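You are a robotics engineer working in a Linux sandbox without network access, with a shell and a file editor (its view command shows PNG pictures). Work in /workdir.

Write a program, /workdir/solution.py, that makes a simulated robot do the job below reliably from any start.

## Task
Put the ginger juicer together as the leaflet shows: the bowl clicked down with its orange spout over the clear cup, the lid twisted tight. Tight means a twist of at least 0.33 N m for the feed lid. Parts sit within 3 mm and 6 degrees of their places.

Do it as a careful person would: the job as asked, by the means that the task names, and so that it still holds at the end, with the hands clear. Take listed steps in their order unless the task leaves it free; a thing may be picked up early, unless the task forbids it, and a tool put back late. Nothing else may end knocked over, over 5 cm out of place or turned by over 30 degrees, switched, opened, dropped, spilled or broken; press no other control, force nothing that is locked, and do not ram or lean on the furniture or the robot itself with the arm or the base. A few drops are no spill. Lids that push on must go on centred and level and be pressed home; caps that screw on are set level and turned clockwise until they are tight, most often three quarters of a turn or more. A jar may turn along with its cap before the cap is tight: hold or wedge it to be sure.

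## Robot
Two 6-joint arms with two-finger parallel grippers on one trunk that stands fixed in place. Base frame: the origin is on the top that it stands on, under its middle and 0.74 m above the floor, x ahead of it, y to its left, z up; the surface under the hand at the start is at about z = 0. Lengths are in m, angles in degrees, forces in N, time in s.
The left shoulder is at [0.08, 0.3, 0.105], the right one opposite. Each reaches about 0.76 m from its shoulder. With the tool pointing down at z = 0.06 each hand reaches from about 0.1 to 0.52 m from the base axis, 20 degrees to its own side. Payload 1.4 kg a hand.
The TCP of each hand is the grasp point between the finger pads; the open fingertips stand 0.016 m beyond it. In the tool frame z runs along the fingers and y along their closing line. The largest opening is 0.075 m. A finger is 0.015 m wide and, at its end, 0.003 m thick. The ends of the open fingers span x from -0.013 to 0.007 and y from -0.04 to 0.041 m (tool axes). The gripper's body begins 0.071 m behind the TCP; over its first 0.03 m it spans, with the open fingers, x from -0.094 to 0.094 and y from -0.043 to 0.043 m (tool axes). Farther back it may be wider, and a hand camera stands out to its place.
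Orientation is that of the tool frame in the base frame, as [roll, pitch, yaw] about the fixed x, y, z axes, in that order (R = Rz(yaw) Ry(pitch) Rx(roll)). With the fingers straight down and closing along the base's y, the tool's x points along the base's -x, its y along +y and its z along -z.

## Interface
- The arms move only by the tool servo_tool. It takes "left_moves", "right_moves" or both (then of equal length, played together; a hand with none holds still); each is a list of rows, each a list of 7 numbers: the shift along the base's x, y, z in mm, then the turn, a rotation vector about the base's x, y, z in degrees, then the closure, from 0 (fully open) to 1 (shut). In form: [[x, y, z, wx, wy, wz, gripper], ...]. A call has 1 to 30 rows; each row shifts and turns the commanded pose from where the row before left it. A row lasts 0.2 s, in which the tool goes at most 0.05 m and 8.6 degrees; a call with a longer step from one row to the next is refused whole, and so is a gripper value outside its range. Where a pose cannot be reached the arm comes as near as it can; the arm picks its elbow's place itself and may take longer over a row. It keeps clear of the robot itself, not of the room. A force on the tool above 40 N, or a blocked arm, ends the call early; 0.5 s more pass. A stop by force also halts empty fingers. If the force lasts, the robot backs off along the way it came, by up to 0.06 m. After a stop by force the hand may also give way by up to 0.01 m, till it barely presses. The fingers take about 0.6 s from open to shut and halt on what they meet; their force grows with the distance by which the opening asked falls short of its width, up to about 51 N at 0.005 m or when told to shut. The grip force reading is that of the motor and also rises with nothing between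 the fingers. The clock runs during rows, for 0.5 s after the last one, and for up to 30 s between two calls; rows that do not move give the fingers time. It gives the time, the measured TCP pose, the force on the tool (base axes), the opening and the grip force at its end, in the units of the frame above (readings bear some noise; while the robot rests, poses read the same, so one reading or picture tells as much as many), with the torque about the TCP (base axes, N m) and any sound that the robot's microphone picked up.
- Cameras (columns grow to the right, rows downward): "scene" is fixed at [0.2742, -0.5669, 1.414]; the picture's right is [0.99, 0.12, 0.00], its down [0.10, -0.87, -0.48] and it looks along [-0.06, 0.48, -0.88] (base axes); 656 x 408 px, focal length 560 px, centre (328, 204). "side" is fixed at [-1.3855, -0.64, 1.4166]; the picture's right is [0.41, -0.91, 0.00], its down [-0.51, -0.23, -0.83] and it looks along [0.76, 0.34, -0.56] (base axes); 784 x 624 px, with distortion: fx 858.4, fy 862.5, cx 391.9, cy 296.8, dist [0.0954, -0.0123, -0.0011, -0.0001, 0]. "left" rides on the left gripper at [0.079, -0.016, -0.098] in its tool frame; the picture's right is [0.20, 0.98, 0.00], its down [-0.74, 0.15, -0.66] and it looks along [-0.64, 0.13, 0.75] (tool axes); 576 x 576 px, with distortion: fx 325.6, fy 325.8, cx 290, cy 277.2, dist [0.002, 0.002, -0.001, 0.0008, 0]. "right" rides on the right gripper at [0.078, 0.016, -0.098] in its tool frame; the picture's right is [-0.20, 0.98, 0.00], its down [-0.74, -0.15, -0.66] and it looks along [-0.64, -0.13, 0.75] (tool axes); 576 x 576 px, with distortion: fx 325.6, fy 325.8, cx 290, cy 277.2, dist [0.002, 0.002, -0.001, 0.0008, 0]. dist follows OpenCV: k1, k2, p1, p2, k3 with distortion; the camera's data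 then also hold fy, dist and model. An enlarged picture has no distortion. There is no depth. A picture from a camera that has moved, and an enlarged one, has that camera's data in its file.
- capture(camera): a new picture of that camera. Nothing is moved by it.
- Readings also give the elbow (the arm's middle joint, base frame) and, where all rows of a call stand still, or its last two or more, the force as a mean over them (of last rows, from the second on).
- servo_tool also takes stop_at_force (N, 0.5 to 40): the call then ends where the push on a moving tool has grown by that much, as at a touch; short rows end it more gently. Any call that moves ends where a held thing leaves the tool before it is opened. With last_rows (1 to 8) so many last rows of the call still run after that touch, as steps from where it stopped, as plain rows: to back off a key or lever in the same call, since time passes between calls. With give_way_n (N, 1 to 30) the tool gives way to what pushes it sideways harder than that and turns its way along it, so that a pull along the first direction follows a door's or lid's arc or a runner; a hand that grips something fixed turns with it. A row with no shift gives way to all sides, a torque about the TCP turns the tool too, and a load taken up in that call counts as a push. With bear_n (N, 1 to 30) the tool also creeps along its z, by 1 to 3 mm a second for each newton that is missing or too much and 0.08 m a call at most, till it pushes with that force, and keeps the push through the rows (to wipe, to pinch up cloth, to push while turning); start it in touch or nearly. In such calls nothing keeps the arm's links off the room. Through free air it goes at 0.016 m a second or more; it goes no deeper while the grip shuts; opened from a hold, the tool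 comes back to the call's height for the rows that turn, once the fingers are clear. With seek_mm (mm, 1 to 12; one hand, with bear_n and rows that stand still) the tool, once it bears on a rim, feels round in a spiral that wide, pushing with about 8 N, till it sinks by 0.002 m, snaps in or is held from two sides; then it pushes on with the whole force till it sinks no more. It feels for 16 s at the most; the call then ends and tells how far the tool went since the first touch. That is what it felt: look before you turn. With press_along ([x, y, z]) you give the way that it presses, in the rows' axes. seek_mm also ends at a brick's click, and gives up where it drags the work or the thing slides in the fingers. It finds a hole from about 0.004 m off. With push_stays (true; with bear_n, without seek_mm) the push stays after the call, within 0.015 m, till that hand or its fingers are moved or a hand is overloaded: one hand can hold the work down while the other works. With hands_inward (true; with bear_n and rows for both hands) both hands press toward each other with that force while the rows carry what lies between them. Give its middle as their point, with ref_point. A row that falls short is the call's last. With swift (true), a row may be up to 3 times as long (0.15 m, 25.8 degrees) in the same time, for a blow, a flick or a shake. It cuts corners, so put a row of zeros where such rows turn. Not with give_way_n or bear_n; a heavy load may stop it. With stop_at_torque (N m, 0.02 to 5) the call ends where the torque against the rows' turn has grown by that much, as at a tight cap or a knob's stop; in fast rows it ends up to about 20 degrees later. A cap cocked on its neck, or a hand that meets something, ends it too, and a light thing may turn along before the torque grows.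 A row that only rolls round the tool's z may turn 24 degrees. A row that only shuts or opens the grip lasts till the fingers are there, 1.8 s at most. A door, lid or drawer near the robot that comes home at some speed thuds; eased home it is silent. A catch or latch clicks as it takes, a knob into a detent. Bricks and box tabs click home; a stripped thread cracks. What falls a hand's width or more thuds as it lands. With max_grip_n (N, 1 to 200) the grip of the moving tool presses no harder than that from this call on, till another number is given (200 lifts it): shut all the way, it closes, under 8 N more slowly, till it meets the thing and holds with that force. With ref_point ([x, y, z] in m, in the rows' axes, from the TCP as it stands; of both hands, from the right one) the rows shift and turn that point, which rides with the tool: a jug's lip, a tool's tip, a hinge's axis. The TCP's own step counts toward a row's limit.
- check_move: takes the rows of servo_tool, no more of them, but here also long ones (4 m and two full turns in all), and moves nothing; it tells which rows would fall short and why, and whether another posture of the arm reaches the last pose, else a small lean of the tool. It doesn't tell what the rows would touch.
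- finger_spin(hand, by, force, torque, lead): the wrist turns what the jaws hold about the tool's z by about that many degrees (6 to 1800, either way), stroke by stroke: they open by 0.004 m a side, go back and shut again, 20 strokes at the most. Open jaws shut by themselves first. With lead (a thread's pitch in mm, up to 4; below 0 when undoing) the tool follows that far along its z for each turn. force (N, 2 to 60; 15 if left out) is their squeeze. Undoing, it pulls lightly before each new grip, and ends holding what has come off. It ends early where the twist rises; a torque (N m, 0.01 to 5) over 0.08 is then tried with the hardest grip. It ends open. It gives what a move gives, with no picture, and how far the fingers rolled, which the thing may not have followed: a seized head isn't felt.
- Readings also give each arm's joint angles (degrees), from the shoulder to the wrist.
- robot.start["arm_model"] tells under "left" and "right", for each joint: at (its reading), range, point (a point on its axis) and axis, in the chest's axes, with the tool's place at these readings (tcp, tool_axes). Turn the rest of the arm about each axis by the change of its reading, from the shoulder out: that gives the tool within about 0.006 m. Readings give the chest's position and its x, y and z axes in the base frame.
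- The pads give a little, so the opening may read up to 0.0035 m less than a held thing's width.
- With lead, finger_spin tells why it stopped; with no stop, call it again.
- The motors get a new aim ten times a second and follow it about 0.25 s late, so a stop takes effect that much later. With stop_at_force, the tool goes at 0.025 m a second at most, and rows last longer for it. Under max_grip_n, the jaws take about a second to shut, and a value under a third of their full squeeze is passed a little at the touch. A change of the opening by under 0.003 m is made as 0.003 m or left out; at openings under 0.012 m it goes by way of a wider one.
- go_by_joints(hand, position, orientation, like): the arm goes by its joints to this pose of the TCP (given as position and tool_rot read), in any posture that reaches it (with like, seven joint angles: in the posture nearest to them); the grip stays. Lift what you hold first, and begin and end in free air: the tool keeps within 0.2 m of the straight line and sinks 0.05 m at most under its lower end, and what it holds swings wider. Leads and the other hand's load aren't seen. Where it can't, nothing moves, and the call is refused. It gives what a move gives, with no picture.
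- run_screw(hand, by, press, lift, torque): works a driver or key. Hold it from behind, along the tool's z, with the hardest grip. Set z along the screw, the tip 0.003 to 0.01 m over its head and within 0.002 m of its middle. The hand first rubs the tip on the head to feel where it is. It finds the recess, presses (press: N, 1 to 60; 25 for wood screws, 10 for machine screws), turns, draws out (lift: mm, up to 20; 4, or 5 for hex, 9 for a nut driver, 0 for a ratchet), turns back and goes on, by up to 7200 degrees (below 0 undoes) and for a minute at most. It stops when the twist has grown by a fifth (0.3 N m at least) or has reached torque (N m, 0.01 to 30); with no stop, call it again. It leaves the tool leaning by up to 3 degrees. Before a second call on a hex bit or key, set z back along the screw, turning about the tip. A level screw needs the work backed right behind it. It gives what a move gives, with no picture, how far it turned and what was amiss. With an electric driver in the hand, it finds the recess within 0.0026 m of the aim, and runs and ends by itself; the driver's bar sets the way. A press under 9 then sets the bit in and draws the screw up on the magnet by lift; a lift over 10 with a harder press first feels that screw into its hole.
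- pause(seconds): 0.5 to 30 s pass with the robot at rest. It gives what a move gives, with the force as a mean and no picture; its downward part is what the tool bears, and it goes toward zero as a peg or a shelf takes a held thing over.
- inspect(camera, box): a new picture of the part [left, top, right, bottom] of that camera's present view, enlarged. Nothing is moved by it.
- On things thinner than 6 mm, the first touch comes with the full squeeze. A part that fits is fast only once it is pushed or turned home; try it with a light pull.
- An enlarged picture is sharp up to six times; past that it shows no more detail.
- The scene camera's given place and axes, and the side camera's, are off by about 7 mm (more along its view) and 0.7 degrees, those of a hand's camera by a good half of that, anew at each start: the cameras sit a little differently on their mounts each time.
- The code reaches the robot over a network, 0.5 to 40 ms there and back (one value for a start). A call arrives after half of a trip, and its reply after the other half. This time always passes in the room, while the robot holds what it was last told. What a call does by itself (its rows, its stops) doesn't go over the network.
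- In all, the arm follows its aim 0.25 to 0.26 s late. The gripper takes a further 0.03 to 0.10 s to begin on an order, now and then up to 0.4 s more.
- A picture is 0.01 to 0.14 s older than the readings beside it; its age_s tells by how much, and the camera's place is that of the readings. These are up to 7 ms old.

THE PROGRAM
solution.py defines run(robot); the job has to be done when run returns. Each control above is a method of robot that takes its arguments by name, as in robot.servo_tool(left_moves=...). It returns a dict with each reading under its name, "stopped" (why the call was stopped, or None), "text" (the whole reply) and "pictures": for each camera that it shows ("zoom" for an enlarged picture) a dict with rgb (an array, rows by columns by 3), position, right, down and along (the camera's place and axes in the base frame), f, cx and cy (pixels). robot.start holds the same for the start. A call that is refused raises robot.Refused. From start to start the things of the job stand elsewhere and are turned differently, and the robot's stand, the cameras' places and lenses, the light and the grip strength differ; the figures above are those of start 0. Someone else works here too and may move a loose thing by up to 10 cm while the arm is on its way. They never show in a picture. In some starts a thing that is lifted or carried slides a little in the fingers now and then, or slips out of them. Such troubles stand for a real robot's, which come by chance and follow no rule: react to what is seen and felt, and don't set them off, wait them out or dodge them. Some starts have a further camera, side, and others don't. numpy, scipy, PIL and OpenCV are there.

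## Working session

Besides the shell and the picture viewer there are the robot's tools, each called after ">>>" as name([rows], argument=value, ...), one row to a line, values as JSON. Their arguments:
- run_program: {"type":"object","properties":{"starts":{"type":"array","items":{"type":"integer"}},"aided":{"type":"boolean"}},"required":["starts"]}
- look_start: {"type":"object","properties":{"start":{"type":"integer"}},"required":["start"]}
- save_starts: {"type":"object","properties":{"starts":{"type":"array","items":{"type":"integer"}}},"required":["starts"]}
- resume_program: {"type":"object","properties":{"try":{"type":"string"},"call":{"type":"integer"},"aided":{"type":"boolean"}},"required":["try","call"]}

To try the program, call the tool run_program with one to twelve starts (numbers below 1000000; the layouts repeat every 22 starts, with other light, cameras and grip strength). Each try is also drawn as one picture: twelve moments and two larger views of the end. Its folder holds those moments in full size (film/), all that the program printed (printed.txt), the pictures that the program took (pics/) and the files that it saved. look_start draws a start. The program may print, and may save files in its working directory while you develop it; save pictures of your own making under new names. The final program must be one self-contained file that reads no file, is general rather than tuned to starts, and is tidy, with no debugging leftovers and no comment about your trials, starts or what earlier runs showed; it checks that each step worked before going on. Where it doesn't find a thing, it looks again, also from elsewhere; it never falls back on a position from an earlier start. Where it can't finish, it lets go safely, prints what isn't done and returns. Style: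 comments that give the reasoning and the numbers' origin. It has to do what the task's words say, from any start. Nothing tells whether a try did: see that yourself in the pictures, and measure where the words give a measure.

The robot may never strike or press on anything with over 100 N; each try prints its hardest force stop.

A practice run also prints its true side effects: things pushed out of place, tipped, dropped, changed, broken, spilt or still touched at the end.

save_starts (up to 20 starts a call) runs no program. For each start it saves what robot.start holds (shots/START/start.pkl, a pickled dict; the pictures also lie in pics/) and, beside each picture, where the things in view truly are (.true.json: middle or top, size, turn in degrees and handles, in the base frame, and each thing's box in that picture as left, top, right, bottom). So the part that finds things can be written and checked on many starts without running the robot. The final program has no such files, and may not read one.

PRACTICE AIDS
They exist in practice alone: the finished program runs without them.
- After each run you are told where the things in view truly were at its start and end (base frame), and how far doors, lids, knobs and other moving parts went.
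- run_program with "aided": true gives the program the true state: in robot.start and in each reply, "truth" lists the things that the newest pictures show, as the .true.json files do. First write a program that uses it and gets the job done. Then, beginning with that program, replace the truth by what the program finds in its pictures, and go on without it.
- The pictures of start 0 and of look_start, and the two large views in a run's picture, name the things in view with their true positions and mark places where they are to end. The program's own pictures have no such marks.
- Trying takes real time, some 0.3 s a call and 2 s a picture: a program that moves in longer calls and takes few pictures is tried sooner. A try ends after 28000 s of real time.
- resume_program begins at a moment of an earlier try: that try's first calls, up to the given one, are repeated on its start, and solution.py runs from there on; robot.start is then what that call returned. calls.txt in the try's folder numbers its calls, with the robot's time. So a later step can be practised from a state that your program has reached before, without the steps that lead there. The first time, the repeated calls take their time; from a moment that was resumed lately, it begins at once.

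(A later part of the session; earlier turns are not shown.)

```bash
cd /workdir/dev; cat kin.py; cat motion0.py
```

```text
import numpy as np
from scipy.spatial.transform import Rotation as Rot
# ---- kinematics
SIDE = {'left': 1.0, 'right': -1.0}
UPPER, FORE, WRIST = 0.264, (0.245, 0.060), 0.074
TCP_FROM_WRIST = np.array([0.044, 0.0, 0.1663])
LIMITS = np.array([[-148, 173], [-88, 118], [2, 175], [-88, 88], [2, 178], [-118, 118]], float)
def rx(a):
    c, s = np.cos(a), np.sin(a); return np.array([[1, 0, 0], [0, c, -s], [0, s, c]])
def ry(a):
    c, s = np.cos(a), np.sin(a); return np.array([[c, 0, s], [0, 1, 0], [-s, 0, c]])
def rz(a):
    c, s = np.cos(a), np.sin(a); return np.array([[c, -s, 0], [s, c, 0], [0, 0, 1]])
def pose(R, p):
    T = np.eye(4); T[:3, :3] = R; T[:3, 3] = p; return T
def fk(hand, q, chain=False):
    s = SIDE[hand]; a = np.radians(q)
    R = rz(-s * a[0]); p0 = np.array([0.06, 0.3 * s, 0.105])
    p1 = p0 + R @ [0.02, 0, 0]; ax = [np.array([0, 0, -s]), R[:, 1], R[:, 1], R[:, 1]]
    R = R @ ry(a[1]); p2 = p1 + R @ [0, 0, UPPER]
    R = R @ ry(a[2] - np.pi / 2); p3 = p2 + R @ [FORE[0], 0, FORE[1]]
    R = R @ ry(a[3]); p4 = p3 + R @ [WRIST, 0, 0]
    ax.append(s * R[:, 2]); R = R @ rz(s * (a[4] - np.pi / 2))
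    ax.append(-s * R[:, 0]); R = R @ rx(-s * a[5]) @ ry(np.pi / 2)
    T = pose(R, p4 + R @ TCP_FROM_WRIST)
    return (T, np.array([p0, p1, p2, p3, p4, p4]), np.array(ax)) if chain else T
def ik(hand, T):
    s = SIDE[hand]; R = T[:3, :3]
    w = T[:3, 3] - R @ TCP_FROM_WRIST - [0.06, 0.3 * s, 0.105]
    az = np.arctan2(w[1], w[0]); M = rz(-az) @ R @ ry(-np.pi / 2)
    # M = ry(pitch) rz(yaw) rx(roll)
    yaw = np.arcsin(np.clip(M[1, 0], -1, 1)); pitch = np.arctan2(-M[2, 0], M[0, 0]); roll = np.arctan2(-M[1, 2], M[1, 1])
    if pitch < -np.pi / 2: pitch += 2 * np.pi
    r = np.hypot(w[0], w[1]) - 0.02 - WRIST * np.cos(pitch); z = w[2] + WRIST * np.sin(pitch)
    fore = np.hypot(*FORE); d = np.hypot(r, z)
    c1 = (UPPER ** 2 + d * d - fore ** 2) / (2 * UPPER * d); c2 = (UPPER ** 2 + fore ** 2 - d * d) / (2 * UPPER * fore)
    if abs(c1) > 1 or abs(c2) > 1: return None
    q2 = np.arctan2(r, z) - np.arccos(c1)
    q3 = np.pi - np.arccos(c2) + np.arctan2(FORE[1], FORE[0])
    q4 = pitch - q2 - q3 + np.pi / 2
    return np.degrees([-s * az, q2, q3, q4, np.pi / 2 + s * yaw, -s * roll])
def margin(q):
    return -99 if q is None else min((q - LIMITS[:, 0]).min(), (LIMITS[:, 1] - q).min())
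def tool_rot(az, tilt):
    """tool leaning by tilt (deg) so that the fingers point toward azimuth az; camera on the low side for tilt>0"""
    return rz(np.radians(az)) @ ry(np.pi - np.radians(tilt))
def unit(v):
    v = np.asarray(v, float); return v / np.linalg.norm(v)
def cam_nom(hand):
    s = SIDE[hand]; a = unit([-0.643, 0.133 * s, 0.754]); r = unit([0.2026 * s, 0.979, 0]); d = np.cross(a, r)
    return pose(np.c_[np.cross(d, a), d, a], [0.0785, -0.0164 * s, -0.0976])
def look_pose(hand, eye, at):
    a = unit(np.subtract(at, eye)); r = unit(np.cross(a, [1, 0.01, 0])); d = np.cross(a, r); best = (-99, None, None)
    C = np.linalg.inv(cam_nom(hand))
    for k in np.radians(np.arange(0, 360, 5)):
        T = pose(np.c_[r, d, a] @ rz(k), eye) @ C
        q = ik(hand, T); m = margin(q)
        if q is not None: m = min(m, q[2] - 25)
        if m > best[0]: best = (m, T, q)
    return best
np.set_printoptions(precision=4, suppress=True, linewidth=200)
class Rob:
    def __init__(s, robot):
        s.r = robot; s.last = robot.start
        s.cmd = {h: s.read(h) for h in SIDE}; s.grip = {h: 0.0 for h in SIDE}
        s.log = []
    def read(s, h):
        return pose(Rot.from_euler('xyz', s.last[h + '_tool_rot'], degrees=True).as_matrix(), s.last[h + '_position'])
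    def q(s, h):
        return np.delete(np.array(s.last[h + '_joint angles'], float), 2)
    def rows(s, h, Ts, grip=None, **kw):
        if grip is not None: s.grip[h] = grip
        out = []; P = s.cmd[h]
        for T in Ts:
            d = (T[:3, 3] - P[:3, 3]) * 1000; w = np.degrees(Rot.from_matrix(T[:3, :3] @ P[:3, :3].T).as_rotvec())
            n = int(max(np.linalg.norm(d) / 45, np.linalg.norm(w) / 8)) + 1
            out += [[*map(float, d / n), *map(float, w / n), s.grip[h]]] * n; P = T
        for i in range(0, len(out), 30):
            s.last = s.r.servo_tool(**{h + '_moves': out[i:i + 30]}, **kw)
            if s.last['stopped']:
                print('STOP', s.last['stopped']); s.cmd[h] = s.read(h); return False
        s.cmd[h] = P
        return True
    def line(s, h, T, n=1, **kw):
        A = s.cmd[h]; w = Rot.from_matrix(T[:3, :3] @ A[:3, :3].T).as_rotvec()
        return s.rows(h, [pose(Rot.from_rotvec(w * k / n).as_matrix() @ A[:3, :3], A[:3, 3] + (T[:3, 3] - A[:3, 3]) * k / n) for k in range(1, n + 1)], **kw)
    def joints(s, h, q1):
        q0 = ik(h, s.cmd[h]); n = int(np.abs(q1 - q0).max() / 4) + 1
        return s.rows(h, [fk(h, q0 + (q1 - q0) * k / n) for k in range(1, n + 1)])
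    def show(s, h, tag=''):
        T = s.read(h); C = s.cmd[h]
        print(tag, h, 't', s.last['time'], 'pos', T[:3, 3], 'err mm', np.round((T[:3, 3] - C[:3, 3]) * 1000, 1), 'deg', np.round(np.degrees(Rot.from_matrix(T[:3, :3] @ C[:3, :3].T).as_rotvec()), 1),
              'q', s.q(h), 'F', s.last[h + '_wrist_force'], s.last[h + '_moment'], 'w', s.last[h + '_width'], s.last[h + '_finger_force'])
    def snap(s, cam, box=None, tag=''):
        r = s.r.capture(camera=cam) if box is None else s.r.inspect(camera=cam, box=[int(b) for b in box])
        s.log.append((tag, cam, box, r, dict((k, v) for k, v in s.last.items() if k != 'pictures')))
        return r
    def save(s, name='log.pkl'):
        import pickle
        pickle.dump(s.log, open(name, 'wb'))
HANDPTS = np.array([[0, 0.04, 0.016], [0, -0.04, 0.016], [0.1, 0.03, -0.09], [0.1, -0.03, -0.09], [0.1, 0, -0.13], [0, .1, -.08], [0, -.1, -.08], [-.09, .1, -.08], [-.09, -.1, -.08], [-.09, 0, -.2]])
def lowest(T):
    return (HANDPTS @ T[:3, :3].T + T[:3, 3])[:, 2].min()
def safe_joints(R, h, q1, zmin=0.17):
    q0 = ik(h, R.cmd[h]); rng = np.random.default_rng(0)
    zmin = min(zmin, lowest(fk(h, q0)) - 0.002, lowest(fk(h, q1)) - 0.002)
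    def ok(a, b):
        for k in np.linspace(0, 1, 20):
            T = fk(h, a + (b - a) * k)
            if lowest(T) < zmin or T[0, 3] > 0.52: return False
        return True
    if ok(q0, q1): return R.joints(h, q1)
    for i in range(500):
        v = (q0 + q1) / 2 + rng.normal(size=6) * [5, 10, 15, 15, 5, 5] * (0.3 + i / 100)
        if margin(v) > 3 and ok(q0, v) and ok(v, q1):
            R.joints(h, v); return R.joints(h, q1)
    print('no path'); return False
def tiles(R, h, tag, n=3, rows=2):
    R.snap(h, tag=tag)
    w = 576 // n
    for j in range(rows):
        for i in range(n):
            R.snap(h, [i * w, j * w, i * w + w, j * w + w], tag=tag)
```

```bash
cd /workdir/dev; cat vis.py; cat geo.py; cat cal.py
```

```text
import cv2
from kin import *
def inv(T):
    return pose(T[:3, :3].T, -T[:3, :3].T @ T[:3, 3])
def xf(T, P):
    return np.asarray(P) @ T[:3, :3].T + T[:3, 3]
def twist(v):
    return pose(Rot.from_rotvec(v[3:]).as_matrix(), v[:3])
def shift(x, y, z):
    return pose(np.eye(3), [x, y, z])
class Solid:
    """profile (r, z) in mm, counter-clockwise (outside first, going up)"""
    def __init__(self, profile, at=None, clear=False, gaps=None, quiet=(), smooth=()):
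        self.P = np.array(profile, float) / 1000; self.at = np.eye(4) if at is None else at
        self.clear, self.gaps, self.quiet, self.smooth = clear, gaps, quiet, smooth
    def normals(self):
        d = np.roll(self.P, -1, 0) - self.P
        return np.c_[d[:, 1], -d[:, 0]] / np.maximum(np.linalg.norm(d, axis=1), 1e-9)[:, None]
    def edges(self, eye, step):
        eye = xf(inv(self.at), eye); N = self.normals(); n = len(self.P)
        rho, az = np.hypot(eye[0], eye[1]), np.arctan2(eye[1], eye[0]); rows = []
        for i, (r, z) in enumerate(self.P):
            j = (i + 1) % n; r1, z1 = self.P[j]
            if r > 0 and i not in self.quiet:
                m = max(12, int(2 * np.pi * r / step)); a = (np.arange(m) + 0.37 * i) * 2 * np.pi / m
                o = N[i] + N[i - 1]; o = o / np.linalg.norm(o); one = np.ones(m)
                rows.append(np.c_[r * one, z * one, a, 0 * one, 0 * one, one, o[0] * one, o[1] * one, i * one, 0 * one])
            if N[i, 0] > 0.2 and i not in self.smooth and rho > 1e-4:
                c = (N[i, 0] * r - N[i, 1] * (eye[2] - z)) / (N[i, 0] * rho)
                if abs(c) < 0.98:
                    L = np.hypot(r1 - r, z1 - z); m = max(1, round(L / step)); u = (np.arange(m) + 0.5) / m; one = np.ones(m)
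                    for a in (az + np.arccos(c), az - np.arccos(c)):
                        rows.append(np.c_[r + u * (r1 - r), z + u * (z1 - z), a * one, (r1 - r) / L * one, (z1 - z) / L * one, 0 * one, N[i, 0] * one, N[i, 1] * one, i * one, u])
        E = np.vstack(rows) if rows else np.zeros((0, 10))
        if self.gaps: E = E[np.abs(E[:, 0] * np.sin(E[:, 2])) > self.gaps]
        r, z, a, tr, tz, ta, nr, nz = E[:, :8].T; c, s = np.cos(a), np.sin(a); R = self.at[:3, :3].T
        return (xf(self.at, np.c_[r * c, r * s, z]), np.c_[tr * c - ta * s, tr * s + ta * c, tz] @ R, np.c_[nr * c, nr * s, nz] @ R, E[:, [8, 9, 2]])
    def hides(self, X, eye):
        A = inv(self.at); X = xf(A, X); D = xf(A, eye) - X
        x, y, z = X.T[:, :, None]; dx, dy, dz = D.T[:, :, None]
        (r0, z0), (r1, z1) = self.P.T, np.roll(self.P, -1, 0).T
        z1 = np.where(np.abs(z1 - z0) < 2e-5, z0 + 2e-5, z1)
        k = (r1 - r0) / (z1 - z0); e = r0 + k * (z - z0); f = k * dz
        a = dx * dx + dy * dy - f * f; b = x * dx + y * dy - e * f; c = x * x + y * y - e * e
        disc = b * b - a * c; root = np.sqrt(np.maximum(disc, 0)); hit = np.zeros(len(X), bool)
        for sg in (-1, 1):
            t = (-b + sg * root) / np.where(a == 0, 1e-12, a); u = (z + t * dz - z0) / (z1 - z0)
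            hit |= ((disc > 0) & (t > 0) & (t < 1) & (u >= 0) & (u <= 1)).any(1)
        return hit
class View:
    def __init__(self, pic):
        self.rgb = pic['rgb']; self.h, self.w = self.rgb.shape[:2]
        R = np.c_[pic['right'], pic['down'], pic['along']]; U, _, Vt = np.linalg.svd(R)
        self.read = pose(U @ Vt, pic['position']); self.T = self.read.copy()
        self.f = np.array([pic['f'], pic.get('fy', pic['f'])]); self.c = np.array([pic['cx'], pic['cy']]) - OFF
        self.dist = np.array(pic.get('dist', np.zeros(5)), float)
        self.img = cv2.GaussianBlur(self.rgb.astype(np.float32), (0, 0), 0.8)
        self.free = np.ones((self.h, self.w), np.uint8); self._maps = {}
    def project(self, X):
        """camera-frame points -> pixels"""
        p = X[..., :2] / np.maximum(X[..., 2:], 1e-3)
        if self.dist.any():
            k1, k2, p1, p2, _ = self.dist; x, y = p[..., 0], p[..., 1]; r2 = np.minimum(x * x + y * y, 4); g = 1 + k1 * r2 + k2 * r2 * r2
            p = np.stack([x * g + 2 * p1 * x * y + p2 * (r2 + 2 * x * x), y * g + p1 * (r2 + 2 * y * y) + 2 * p2 * x * y], -1)
        return p * self.f + self.c
    def sees(self, uv, m=3):
        u, v = uv[..., 0], uv[..., 1]
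        ok = (u > m) & (u < self.w - 1 - m) & (v > m) & (v < self.h - 1 - m)
        return ok & (self.free[np.clip(v, 0, self.h - 1).astype(int), np.clip(u, 0, self.w - 1).astype(int)] > 0)
    def field(self, blur):
        if blur not in self._maps:
            gx, gy = (cv2.Sobel(self.img, cv2.CV_32F, a, 1 - a, scale=1 / 8) for a in (1, 0))
            xx, xy, yy = (gx * gx).sum(2), (gx * gy).sum(2), (gy * gy).sum(2)
            F = np.dstack([xx - yy, 2 * xy]) / (xx + yy + 3.0 ** 2)[..., None]
            self._maps[blur] = cv2.GaussianBlur(F, (0, 0), blur)
        return self._maps[blur]
OFF = 0.5
def sample(img, uv):
    sh = uv.shape[:-1]; flat = uv.reshape(-1, 2).astype(np.float32); n = len(flat)
    flat = np.vstack([flat, np.zeros((-n % 1024, 2), np.float32)]).reshape(-1, 1024, 2)
    out = cv2.remap(img, flat, None, cv2.INTER_LINEAR, borderMode=cv2.BORDER_REPLICATE)
    return out.reshape(-1, img.shape[2])[:n].reshape(*sh, -1)
def image_normals(X, D):
    t = D[..., :2] * X[..., 2:] - X[..., :2] * D[..., 2:]
    t = t / np.maximum(np.linalg.norm(t, axis=-1, keepdims=True), 1e-12)
    return np.stack([t[..., 1], -t[..., 0]], -1)
def peaks(view, uv, n, reach):
    """strength of edges along the normals: offsets (N,K), strengths (N,K)"""
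    s = np.arange(-reach - 2, reach + 2.01, 1.0); t = np.c_[-n[:, 1], n[:, 0]]
    P = uv[:, None, None] + s[None, :, None, None] * n[:, None, None] + np.array([-1.5, 0, 1.5])[None, None, :, None] * t[:, None, None]
    I = sample(view.img, P); m = I.mean(2)
    g = np.linalg.norm(m[:, 2:] - m[:, :-2], axis=2) / 2
    cross = np.linalg.norm(I[:, 2:-2, 2] - I[:, 2:-2, 0], axis=2) / 3
    a, b, c = g[:, :-2], g[:, 1:-1], g[:, 2:]
    top = (b > a) & (b >= c) & (cross < 0.5 * b)
    off = s[2:-2] + 0.5 * (a - c) / np.minimum(a - 2 * b + c, -1e-6) * top
    return off, np.where(top, b, 0)
from vis import *
def tube(ro, ri, z0, z1, **k): return Solid([(ro, z0), (ro, z1), (ri, z1), (ri, z0)], **k)
def rod(r, z0, z1, **k): return Solid([(0, z0), (r, z0), (r, z1), (0, z1)], **k)
def cup(clear): return [Solid([(0, 0), (25.8, 0), (28.5, 80), (25.8, 80), (23.5, 2), (0, 2)], clear=clear, quiet=() if clear else (4,))]
class Plate:
    clear = True
    def __init__(self):
        q = np.array([(48, 76), (56, 74.5), (125, 50), (135, 45), (142, 37), (146, 24)]) / 1000
        h = np.vstack([q, q[::-1] * [1, -1]]); self.P = np.vstack([h, -h])
    def edges(self, eye, step):
        out = []
        for a, b in zip(self.P, np.roll(self.P, -1, 0)):
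            L = np.linalg.norm(b - a); d = (b - a) / L; n = np.array([-d[1], d[0]]); m = max(1, round(L / step))
            facing = (eye[:2] - a) @ n > 0
            for u in (np.arange(m) + 0.5) / m:
                p = a + u * (b - a) - (0 if facing else 0.0003) * n
                out.append([*p, 0.0003 if facing else 0.0116, *d, 0, *n, 0])
        E = np.array(out); return E[:, :3], E[:, 3:6], E[:, 6:], np.zeros((len(E), 3))
SP = lambda s: pose(ry(s * np.pi / 2), [0, 0, 0.010])
G = {
 'pulp cup': cup(False), 'juice cup': cup(True),
 'wiper cage': [tube(53.8, 48.9, 0, 8), tube(53.8, 48.9, 60, 70)],
 'cone strainer': [Solid([(9, 0), (30, 0), (30, 10), (45.5, 62), (47, 62), (47, 80), (43, 80), (43, 62), (27, 10), (27, 3), (9, 3)], quiet=(0, 3, 9))],
 'juicer auger': [Solid([(0, 0), (23, 0), (30.4, 54), (26, 61), (9, 63), (9, 82), (0, 82)], smooth=(1,))],
 'juicer pusher': [Solid([(0, 0), (19, 0), (19, 55), (24, 55), (24, 61), (13, 61), (14.4, 80.4), (12, 83), (0, 83)], quiet=(2,))],
 'feed lid': [Solid([(59.5, 0), (62.5, 0), (62.5, 36.5), (24.2, 46.5), (24.2, 100), (21.2, 100), (21.2, 43), (59.5, 33)], quiet=(0, 7))],
 'juicer bowl': [tube(58, 55, 5, 66, clear=True, quiet=(0, 3)), Solid([(9.5, 0), (58, 0), (58, 5), (34.5, 5), (34.5, 11), (31.5, 11), (31.5, 5), (9.5, 5)], quiet=(0, 3, 6)),
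                 rod(7.3, 58, 100, at=SP(1), quiet=(1, 2)), rod(7.3, 58, 100, at=SP(-1), quiet=(1, 2))],
 'juicer base': [Solid([(0, 12), (68.2, 12), (64.8, 115), (0, 115)]), tube(64.7, 59.5, 115, 127.5, gaps=0.014, quiet=(0,)),
                 tube(31.5, 28, 12, 16, at=shift(.108, 0, 0), quiet=(0, 3)), tube(31.5, 28, 12, 16, at=shift(-.108, 0, 0), quiet=(0, 3)), Plate()],
}
import pickle, sys, json, meas, geo
from meas import *
from scipy.optimize import minimize
meas.G=G=geo.G
def truth(start):
    import glob
    TR={t['name']:t for f in glob.glob(f'../shots/{start}/pics/*.true.json') for t in json.load(open(f))['things']}
    return {n:pose(rz(np.radians(TR[n]['yaw'])),[*TR[n]['centre'][:2],0]) for n in G}
def campose(v):
    X,D,I=scene_edges(v.read,0.006); Xc=xf(inv(v.read),X); Dc=D@v.read[:3,:3]
    def score(p,blur):
        A=twist(np.r_[p[:3]*0.003,p[3:]*0.01]); Y=xf(A,Xc); uv=v.project(Y); n=image_normals(Y,Dc@A[:3,:3].T); F=sample(v.field(blur),uv)
        return -(v.sees(uv)*(F[:,0]*(n[:,0]**2-n[:,1]**2)+F[:,1]*2*n[:,0]*n[:,1])).sum()/len(uv)+1e-4*(p[:3]**2).sum()
    g=np.arange(-14,14.1,1.75); c=sorted([(score(np.array([0,0,0,a,b,d]),4),a,b,d) for a in g for b in g for d in np.arange(-9,9.1,4.5)])
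    best=None
    for s0 in c[:3]:
        p=np.r_[0,0,0,s0[1:]]
        for b in (4,2): r=minimize(score,p,args=(b,),method='Powell',options=dict(xtol=.05,ftol=1e-3)); p=r.x
        if best is None or r.fun<best.fun: best=r
    p=best.x; T=v.read@inv(twist(np.r_[p[:3]*0.003,p[3:]*0.01]))
    for reach,sg in [(8,4),(6,3),(6,2),(4,1.5),(3,1),(3,.8),(3,.6),(3,.6)]:
        X,D,I=scene_edges(T,0.003); xc=xf(inv(T),X); uv=v.project(xc); ok=v.sees(uv,5); xc,uv=xc[ok],uv[ok]; n=image_normals(xc,D[ok]@T[:3,:3])
        off,st=peaks(v,uv,n,reach); w=(st**2/(st**2+4**2))*np.exp(-off**2/(2*sg**2)); b=w.argmax(1); ar=np.arange(len(b)); e=off[ar,b]; w=w[ar,b]
        a=v.f[0]/xc[:,2:]*np.c_[n,-(n*xc[:,:2]).sum(1)/xc[:,2]]; J=-np.c_[a,np.cross(xc,a)]
        H=J.T@(J*w[:,None])/4; T=T@twist(np.linalg.solve(H+np.eye(6)*100,J.T@(w*e)/4))
    return T,H,w.mean()
if __name__=='__main__':
    out=[]
    for start in (3,9,10):
        meas.PO=truth(start)
        for tag,cam,box,r,st in pickle.load(open(f'../runs/005_start{start}/log.pkl','rb')):
            v=mk(r['pictures'][cam],cam,None); T,H,qual=campose(v)
            q=np.delete(st[cam+'_joint angles'],2); out.append((start,cam,q,v.read,T,H,qual))
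            if start==3 and cam=='left': print(start,cam,round(qual,2),q,ik(cam,T@inv(cam_nom(cam)))-q, np.sqrt(np.diag(np.linalg.inv(H)))*[1e3,1e3,1e3,57,57,57])
    pickle.dump(out,open('cal.pkl','wb')); print([round(o[-1],2) for o in out])
```

```bash
cd /workdir/dev; cat cal3.py; cat fing.py; cat meas.py; cat e4.py; cat mont.py; ls ../start0/pics ../runs/006_start8 ../shots/0 ../shots/0/pics
```

```text
import pickle, kin
from vis import *
from scipy.optimize import least_squares
np.set_printoptions(precision=2, suppress=True, linewidth=220)
O=pickle.load(open('cal.pkl','rb'))
def log6(T): return np.r_[T[:3,3],Rot.from_matrix(T[:3,:3]).as_rotvec()]
U=np.array([1e-3,1e-3,1e-3,.01745,.01745,.01745])
def model(p,h,q,use):
    dq=p[:6].copy()
    T,P,A=fk(h,q+dq,True)
    if 'l' in use:
        T[:3,3]+=1e-3*(p[18]*unit(P[2]-P[1])+p[19]*unit(P[3]-P[2])+p[20]*unit(P[4]-P[3])+p[21]*unit(P[1]-P[0])+p[22]*A[1])
    if 'w' in use: T[:3,3]+=p[18:21]*1e-3
    T=T@cam_nom(h)@twist(p[6:12]*U)
    B=p[12:18]*U*(np.r_[[1.0*('t' in use)]*3,[1.0*('r' in use)]*3])
    return shift(.06,.3*SIDE[h],0)@twist(B)@shift(-.06,-.3*SIDE[h],0)@T
for use in ('t','tr','lr','ltr'):
  print('---',use)
  for start in (3,9,10):
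    for h in SIDE:
        D=[(o[2],o[4]) for o in O if o[0]==start and o[1]==h and o[-1]>0.45]
        def res(p,raw=False):
            r=np.array([log6(inv(T)@model(p,h,q,use))/U for q,T in D])
            return r if raw else np.r_[(r/[.6,.6,.6,.12,.12,.12]).ravel(),p/np.r_[[3]*6,[7]*3,[.5]*3,[8]*3,[1]*3,[4]*5]]
        s=least_squares(res,np.zeros(23)); p=s.x
        print(start,h[0],'rms',res(p,True).std(0),*(['off',p[:6],'cam',p[6:12],'B',p[12:18]] if use=='tr' else [p[18:]] if use=='ltr' else []))
import pickle
from vis import *
from scipy.optimize import least_squares
np.set_printoptions(precision=1, suppress=True, linewidth=220)
L=pickle.load(open('/workdir/runs/006_start8/log.pkl','rb'))
V=[(L[i][1],L[i][4][L[i][1]+'_width'],View(L[i][3]['pictures'][L[i][1]])) for i in (0,1,2,4,5,6)]
def proj(v,h,w,s,P,m=np.zeros(3)):
    P=np.atleast_2d(P)*1e-3; X=np.c_[P[:,0],s*(w/2+P[:,1]),P[:,2]]-m*1e-3
    return v.project(xf(inv(cam_nom(h)),X))
cl={'T':[(0,-1,204,210),(1,-1,248,218),(0,1,380,241),(1,1,341,235)],'K1':[(0,-1,172,251),(1,-1,227,259),(2,-1,281,266),(0,1,399,280),(1,1,355,273),(2,1,305,268)],
'K2':[(0,-1,52,333),(1,-1,130,346),(2,-1,213,350),(0,1,487,367),(1,1,430,358),(2,1,372,350)],'K3':[(0,-1,38,361),(1,-1,122,370),(0,1,499,388),(1,1,440,378)],'K4':[(0,-1,204,250),(0,1,367,264),(1,1,330,255)]}
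def res(p): return np.concatenate([proj(V[i][2],'left',V[i][1],s,p[1+3*k:4+3*k],np.array([0,p[0],0]))[0]-[u,v] for k,n in enumerate(cl) for i,s,u,v in cl[n]])
s=least_squares(res,np.zeros(16)); print(s.x[0],s.x[1:].reshape(-1,3),s.fun.std())
T,K1,K2,K3,K4=s.x[1:].reshape(-1,3)
# polyline: pad back edge -> tip -> outer edge
P=np.array([[-30,1,-22],[K4[0],0.3,K4[2]],[T[0],0,T[2]],[T[0],3,T[2]],K1,K2,K3]); P0=P.copy(); m={'left':np.array([0,s.x[0],0.]),'right':np.zeros(3)}
def pts(P,n=14):
    u=(np.arange(n)+.5)/n; X=[a+(b-a)*u[:,None] for a,b in zip(P[:-1],P[1:])]; D=[np.tile(b-a,(n,1)) for a,b in zip(P[:-1],P[1:])]
    return np.vstack(X),np.vstack(D)
for reach in (25,20,12,8,5,4,3,3):
    obs=[]
    for h,w,v in V:
        for sg in (-1,1):
            X,D=pts(P); uv=proj(v,h,w,sg,X,m[h]); t=proj(v,h,w,sg,X+D*.01,m[h])-uv; t/=np.linalg.norm(t,axis=1)[:,None]; n=np.c_[t[:,1],-t[:,0]]
            off,st=peaks(v,uv,n,reach); sc=st*(st>25)*np.exp(-off**2/(2*reach**2)); b=sc.argmax(1); ar=np.arange(len(b)); ok=sc[ar,b]>0
            if w<.01: ok[:42]=False
            obs.append((h,w,v,sg,ok,n,uv+n*off[ar,b][:,None]))
    def res(p):
        Q=p[:21].reshape(7,3); mm={'left':p[21:24],'right':p[24:27]}; X,_=pts(Q)
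        return np.concatenate([((proj(v,h,w,sg,X,mm[h])-u)*n).sum(1)[ok] for h,w,v,sg,ok,n,u in obs]+[(Q-P0).ravel()/5,p[21:24]/1*[1,.1,1],p[24:]/10])
    s=least_squares(res,np.r_[P.ravel(),m['left'],m['right']],loss='soft_l1'); P=s.x[:21].reshape(7,3); m={'left':s.x[21:24],'right':s.x[24:]}
print(P,m,np.median(np.abs(s.fun)))
pickle.dump(P,open('fing.pkl','wb'))
# mount fit on the start pictures
ms=[]
for st in range(20):
    S=pickle.load(open(f'../shots/{st}/start.pkl','rb'))
    for h in SIDE:
        v=View(S['pictures'][h]); X,D=pts(P); F=v.field(1.5)
        def score(mm):
            tot=0
            for sg in (-1,1):
                uv=proj(v,h,.075,sg,X,mm); t=proj(v,h,.075,sg,X+D*.01,mm)-uv; t/=np.linalg.norm(t,axis=1)[:,None]; f=sample(F,uv)
                tot+=(f[:,0]*(t[:,1]**2-t[:,0]**2)-f[:,1]*2*t[:,0]*t[:,1]).mean()
            return -tot/2
        g=np.arange(-9,9.1,1.5); c=min((score(np.array([a,b,d])),a,b,d) for a in g for b in g for d in g)
        from scipy.optimize import minimize
        r=minimize(score,c[1:],method='Nelder-Mead',options=dict(initial_simplex=np.array(c[1:])+np.vstack([np.zeros(3),np.eye(3)]))); ms.append(np.r_[r.x,r.fun*100])
ms=np.array(ms); print(ms[0::2].T,ms[1::2].T,ms[0::2].mean(0),ms[1::2].mean(0),ms.std(0),sep='\n')
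import pickle, sys, json
from geo0 import *
np.set_printoptions(precision=2, suppress=True, linewidth=200)
M=pickle.load(open('m8.pkl','rb')); M={k:v for k,v in M.items() if k[0]!='g'}
TR={t['name']:t for f in ('scene','side','left','right') for t in json.load(open(f'../shots/8/pics/000_{f}.true.json'))['things']}
PO={n:pose(rz(np.radians(TR[n]['yaw'])),[*TR[n]['centre'][:2],0]) for n in G}
GRIP={'left':np.array([(190,195),(212,205),(195,330),(300,440),(355,400),(365,235),(392,228),(480,350),(576,440),(576,576),(0,576),(0,345),(100,270)])}
GRIP['right']=GRIP['left']*[-1,1]+[580,0]
def mk(p,hand,box):
    v=View(p); k=v.f[0]/325.6
    cv2.fillPoly(v.free,[((GRIP[hand]-[290,277.2])*k+v.c).astype(np.int32)],0); v.free=cv2.erode(v.free,np.ones((int(8*k),)*2,np.uint8)); return v
def scene_edges(T,step,names=None):
    eye=T[:3,3]; out=[]
    for n in names or G:
        e=xf(inv(PO[n]),eye)
        for si,s in enumerate(G[n]):
            X,D,N,I=s.edges(e,step*np.linalg.norm(e)/0.3)
            out.append((xf(PO[n],X),D@PO[n][:3,:3].T,N@PO[n][:3,:3].T,np.c_[np.full(len(X),list(G).index(n)),np.full(len(X),si),I]))
    X,D,N,I=map(np.vstack,zip(*out)); Y=X+N*0.0004; Y[:,2]=np.maximum(Y[:,2],1e-4); hid=np.zeros(len(X),bool)
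    for n in G:
        A=inv(PO[n])
        for s in G[n]:
            if not s.clear: hid|=s.hides(xf(A,Y),xf(A,eye))
    ok=~hid&(xf(inv(T),X)[:,2]>0.03)
    return X[ok],D[ok],I[ok]
def draw(v,T,step=0.003):
    im=v.rgb[...,::-1].copy(); X,D,I=scene_edges(T,step); uv=v.project(xf(inv(T),X))
    for p in uv[v.sees(uv)]: cv2.circle(im,(int(p[0]*8),int(p[1]*8)),8,(255,0,255),-1,cv2.LINE_AA,3)
    return im
if __name__=='__main__':
    from scipy.optimize import minimize
    COR={}; ims=[]
    for k,m in M.items():
        v=mk(m['full'],m['hand'],None); X,D,I=scene_edges(v.read,0.006); Xc=xf(inv(v.read),X); Dc=D@v.read[:3,:3]
        def score(p,blur):
            A=twist(np.r_[p[:3]*0.003,p[3:]*0.01]); Y=xf(A,Xc); uv=v.project(Y); n=image_normals(Y,Dc@A[:3,:3].T); F=sample(v.field(blur),uv)
            return -(v.sees(uv)*(F[:,0]*(n[:,0]**2-n[:,1]**2)+F[:,1]*2*n[:,0]*n[:,1])).sum()/len(uv)+1e-4*(p[:3]**2).sum()
        g=np.arange(-10,10.1,1.4); c=sorted([(score(np.array([0,0,0,a,b,d]),4),a,b,d) for a in g for b in g for d in np.arange(-9,9.1,3)])
        best=None
        for s0 in c[:4]:
            p=np.r_[0,0,0,s0[1:]]
            for b in (4,2,1): r=minimize(score,p,args=(b,),method='Powell',options=dict(xtol=.05,ftol=1e-3)); p=r.x
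            if best is None or r.fun<best.fun: best=r
        p=best.x; T=v.read@inv(twist(np.r_[p[:3]*0.003,p[3:]*0.01])); COR[k]=T@inv(v.read)
        print(k,round(best.fun,2),(T[:3,3]-v.read[:3,3])*1000,np.degrees(Rot.from_matrix(COR[k][:3,:3]).as_rotvec()))
        ims.append(draw(v,T,0.006)[:400])
    pickle.dump(COR,open('cor8.pkl','wb'))
    cv2.imwrite('/tmp/a.png',np.vstack([np.hstack(ims[i:i+3]) for i in (0,3,6)]))
def run(robot):
    import pickle
    R = Rob(robot); rng = np.random.default_rng(1)
    for h in SIDE:
        T = pose(tool_rot(0, 25), [0.36, 0.3 * SIDE[h], 0.25]); R.line(h, T, 6)
    for h in SIDE:
        m, T, q = look_pose(h, [0.3, 0.42 * SIDE[h], 0.45], [0.9, 0.45 * SIDE[h], 0.6]); print(m, q, T[:3, 3]); safe_joints(R, h, q)
        for g in (0, .5, 1, 0):
            R.rows(h, [R.cmd[h]] * 7, grip=g); R.snap(h, tag=f'{g}'); R.show(h)
    R.save()
    h = 'left'; q0 = ik(h, pose(tool_rot(0, 38), [0.38, 0.32, 0.27])); safe_joints(R, h, q0)
    d = np.array([.4, .75, .75, .9, .6, .6])
    def qn(): return ik(h, R.read(h))
    def err(qd): return (xf(R.read(h), [0.04, 0.04, 0.04]) - xf(fk(h, qd), [0.04, 0.04, 0.04])) * 1000
    def xf(T, p): return T[:3, :3] @ p + T[:3, 3]
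    def send(qs): R.rows(h, [fk(h, q) for q in qs])
    out = {}
    for meth in 'ABCD':
        out[meth] = []
        for t in range(10):
            qd = ik(h, fk(h, q0) @ pose(Rot.from_rotvec(rng.normal(size=3) * 0.01).as_matrix(), rng.normal(size=3) * 0.003)); es = []; bias = np.zeros(6)
            for it in range(4):
                e = qd - qn(); s = np.sign(e) * (np.abs(e) > 0.08)
                if meth == 'A': send([qd + d * s * (0.85 + 0.1 * it)] * 5)
                if meth == 'B':
                    if it: bias += 0.7 * e
                    send([qd + bias + a * d * (-1) ** k for k, a in enumerate([3, 3, 2.6, 2.3, 2, 1.8, 1.6, 1.4, 1.2, 1, .8, .5, 0, 0])])
                if meth == 'C': send([qd + e * 0.5 + d * s * 1.25] * 2 + [qd] * 2)
                if meth == 'D': send([qd + e * 1.0 + d * s * 1.6] * 1 + [qd] * 2)
                es.append(np.r_[err(qd), qn() - qd, e])
            out[meth].append(es)
        E = np.array(out[meth]); print(meth, 'xy rms by iteration', np.sqrt((E[:, :, :2] ** 2).sum(2).mean(0)), 'z', np.sqrt((E[:, :, 2] ** 2).mean(0)), 'q', np.sqrt((E[:, 1:, 3:9] ** 2).mean((0, 1))))
    pickle.dump(out, open('fine.pkl', 'wb'))
import sys, cv2, numpy as np
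out, cols, size = sys.argv[1], int(sys.argv[2]), int(sys.argv[3])
ims=[]
for f in sys.argv[4:]:
    im=cv2.imread(f); h,w=im.shape[:2]; k=size/max(h,w)
    im=cv2.resize(im,(round(w*k),round(h*k)),interpolation=cv2.INTER_AREA)
    c=np.zeros((size,size,3),np.uint8); c[:im.shape[0],:im.shape[1]]=im
    cv2.putText(c,f.split('/')[-1][:-4],(4,14),0,0.45,(255,0,0),1); ims.append(c)
while len(ims)%cols: ims.append(np.zeros_like(ims[0]))
cv2.imwrite(out,np.vstack([np.hstack(ims[i:i+cols]) for i in range(0,len(ims),cols)]))
../runs/006_start8:
calls.txt
film
film.png
fine.pkl
log.pkl
pics
printed.txt
solution.py

../shots/0:
pics
start.pkl

../shots/0/pics:
000_left.json
000_left.png
000_left.true.json
000_right.json
000_right.png
000_right.true.json
000_scene.json
000_scene.png
000_scene.true.json
000_side.json
000_side.png
000_side.true.json

../start0/pics:
000_left.json
000_left.png
000_right.json
000_right.png
000_scene.json
000_scene.png
000_side.json
000_side.png
```

View /workdir/start0/pics/000_scene.png

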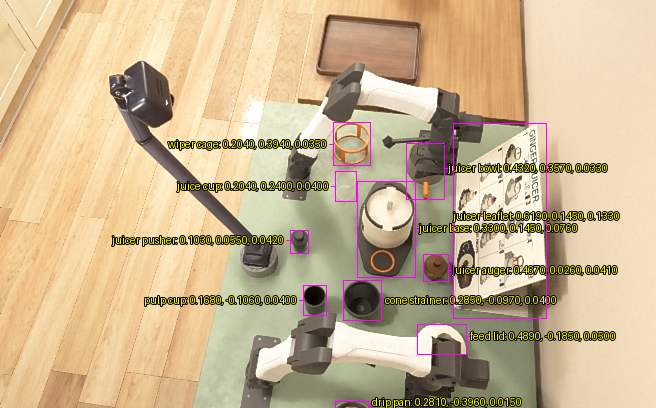

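```bash
cd /workdir; ls runs/004_start8/pics | head -80; ls runs/003_start7/pics | head -60; cat shots/0/pics/000_scene.true.json | head -70
```

```text
000_left.json
000_left.png
000_right.json
000_right.png
000_scene.json
000_scene.png
000_side.json
000_side.png
008_left.json
008_left.png
009_zoom.json
009_zoom.png
010_zoom.json
010_zoom.png
011_zoom.json
011_zoom.png
012_zoom.json
012_zoom.png
013_zoom.json
013_zoom.png
014_zoom.json
014_zoom.png
016_left.json
016_left.png
017_zoom.json
017_zoom.png
018_zoom.json
018_zoom.png
019_zoom.json
019_zoom.png
020_zoom.json
020_zoom.png
021_zoom.json
021_zoom.png
022_zoom.json
022_zoom.png
027_left.json
027_left.png
028_zoom.json
028_zoom.png
029_zoom.json
029_zoom.png
030_zoom.json
030_zoom.png
031_zoom.json
031_zoom.png
032_zoom.json
032_zoom.png
033_zoom.json
033_zoom.png
037_left.json
037_left.png
038_zoom.json
038_zoom.png
039_zoom.json
039_zoom.png
040_zoom.json
040_zoom.png
041_zoom.json
041_zoom.png
042_zoom.json
042_zoom.png
043_zoom.json
043_zoom.png
047_left.json
047_left.png
048_zoom.json
048_zoom.png
049_zoom.json
049_zoom.png
050_zoom.json
050_zoom.png
051_zoom.json
051_zoom.png
052_zoom.json
052_zoom.png
053_zoom.json
053_zoom.png
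058_right.json
058_right.png
000_left.json
000_left.png
000_right.json
000_right.png
000_scene.json
000_scene.png
000_side.json
000_side.png
009_left.json
009_left.png
012_left.json
012_left.png
013_zoom.json
013_zoom.png
015_left.json
015_left.png
016_zoom.json
016_zoom.png
019_left.json
019_left.png
020_zoom.json
020_zoom.png
024_left.json
024_left.png
025_zoom.json
025_zoom.png
029_left.json
029_left.png
030_zoom.json
030_zoom.png
033_left.json
033_left.png
034_zoom.json
034_zoom.png
038_right.json
038_right.png
039_zoom.json
039_zoom.png
041_right.json
041_right.png
042_zoom.json
042_zoom.png
045_right.json
045_right.png
046_zoom.json
046_zoom.png
048_right.json
048_right.png
049_zoom.json
049_zoom.png
{"time_s": 0.0, "things": [{"name": "pulp cup", "centre": [0.168, -0.106, 0.04], "size": [0.057, 0.056, 0.08], "yaw": -41.0, "tilt": 0, "foot_top_z": [0.0, 0.08], "box": [303, 285, 326, 315]}, {"name": "juice cup", "centre": [0.204, 0.24, 0.04], "size": [0.057, 0.056, 0.08], "yaw": -98.0, "tilt": 0, "foot_top_z": [0.0, 0.08], "box": [335, 171, 356, 201]}, {"name": "wiper cage", "centre": [0.204, 0.394, 0.035], "size": [0.108, 0.108, 0.07], "yaw": 160.0, "tilt": 0, "foot_top_z": [0.0, 0.07], "box": [333, 122, 370, 165]}, {"name": "cone strainer", "centre": [0.285, -0.097, 0.04], "size": [0.094, 0.094, 0.08], "yaw": -77.0, "tilt": 0, "foot_top_z": [0.0, 0.08], "box": [343, 280, 381, 320]}, {"name": "juicer auger", "centre": [0.467, 0.026, 0.041], "size": [0.066, 0.066, 0.082], "yaw": -99.0, "tilt": 0, "foot_top_z": [0.0, 0.082], "box": [423, 254, 448, 281]}, {"name": "juicer pusher", "centre": [0.103, 0.055, 0.042], "size": [0.048, 0.048, 0.083], "yaw": 109.0, "tilt": 0, "foot_top_z": [0.0, 0.083], "box": [290, 230, 308, 253]}, {"name": "juicer bowl", "centre": [0.432, 0.357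, 0.033], "size": [0.213, 0.116, 0.066], "yaw": -88.0, "tilt": 0, "foot_top_z": [0.0, 0.066], "box": [406, 143, 444, 199]}, {"name": "feed lid", "centre": [0.489, -0.185, 0.05], "size": [0.125, 0.125, 0.1], "yaw": 1.0, "tilt": 0, "foot_top_z": [0.0, 0.1], "box": [417, 324, 466, 354]}, {"name": "cross bar", "centre": [0.44, -0.42, 0.012], "size": [0.194, 0.03, 0.024], "yaw": -87.0, "tilt": 0, "foot_top_z": [0.0, 0.024]}, {"name": "juicer base", "centre": [0.33, 0.145, 0.076], "size": [0.292, 0.152, 0.151], "yaw": -90.0, "tilt": 0, "foot_top_z": [0.0, 0.151], "box": [357, 181, 415, 277]}, {"name": "drip pan", "centre": [0.281, -0.396, 0.015], "size": [0.116, 0.146, 0.03], "yaw": -65.0, "tilt": 0, "foot_top_z": [0.0, 0.03], "box": [335, 401, 368, 408]}, {"name": "juicer leaflet", "centre": [0.619, 0.145, 0.133], "size": [0.42, 0.193, 0.265], "yaw": -90.0, "tilt": 0, "foot_top_z": [0.0, 0.265], "box": [453, 123, 546, 318]}, {"name": "honey press frame", "centre": [0.33, -0.605, 0.08], "size": [0.2, 0.135, 0.16], "yaw": -90.0, "tilt": 0, "foot_top_z": [0.0, 0.16]}, {"name": "spindle rest", "centre": [0.462, -0.635, 0.02], "size": [0.14, 0.044, 0.04], "yaw": -90.0, "tilt": 0, "foot_top_z": [0.0, 0.04]}, {"name": "honey press leaflet", "centre": [0.619, -0.605, 0.133], "size": [0.42, 0.193, 0.265], "yaw": -90.0, "tilt": 0, "foot_top_z": [0.0, 0.265]}]}
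```

```bash
cd /workdir; python3 dev/mont.py /tmp/a.png 3 500 runs/004_start8/pics/{008,016,027,037,047}_left.png runs/004_start8/pics/058_right.png; python3 dev/mont.py /tmp/b.png 4 400 runs/003_start7/pics/*zoom.png
```

```text
(no output)
```

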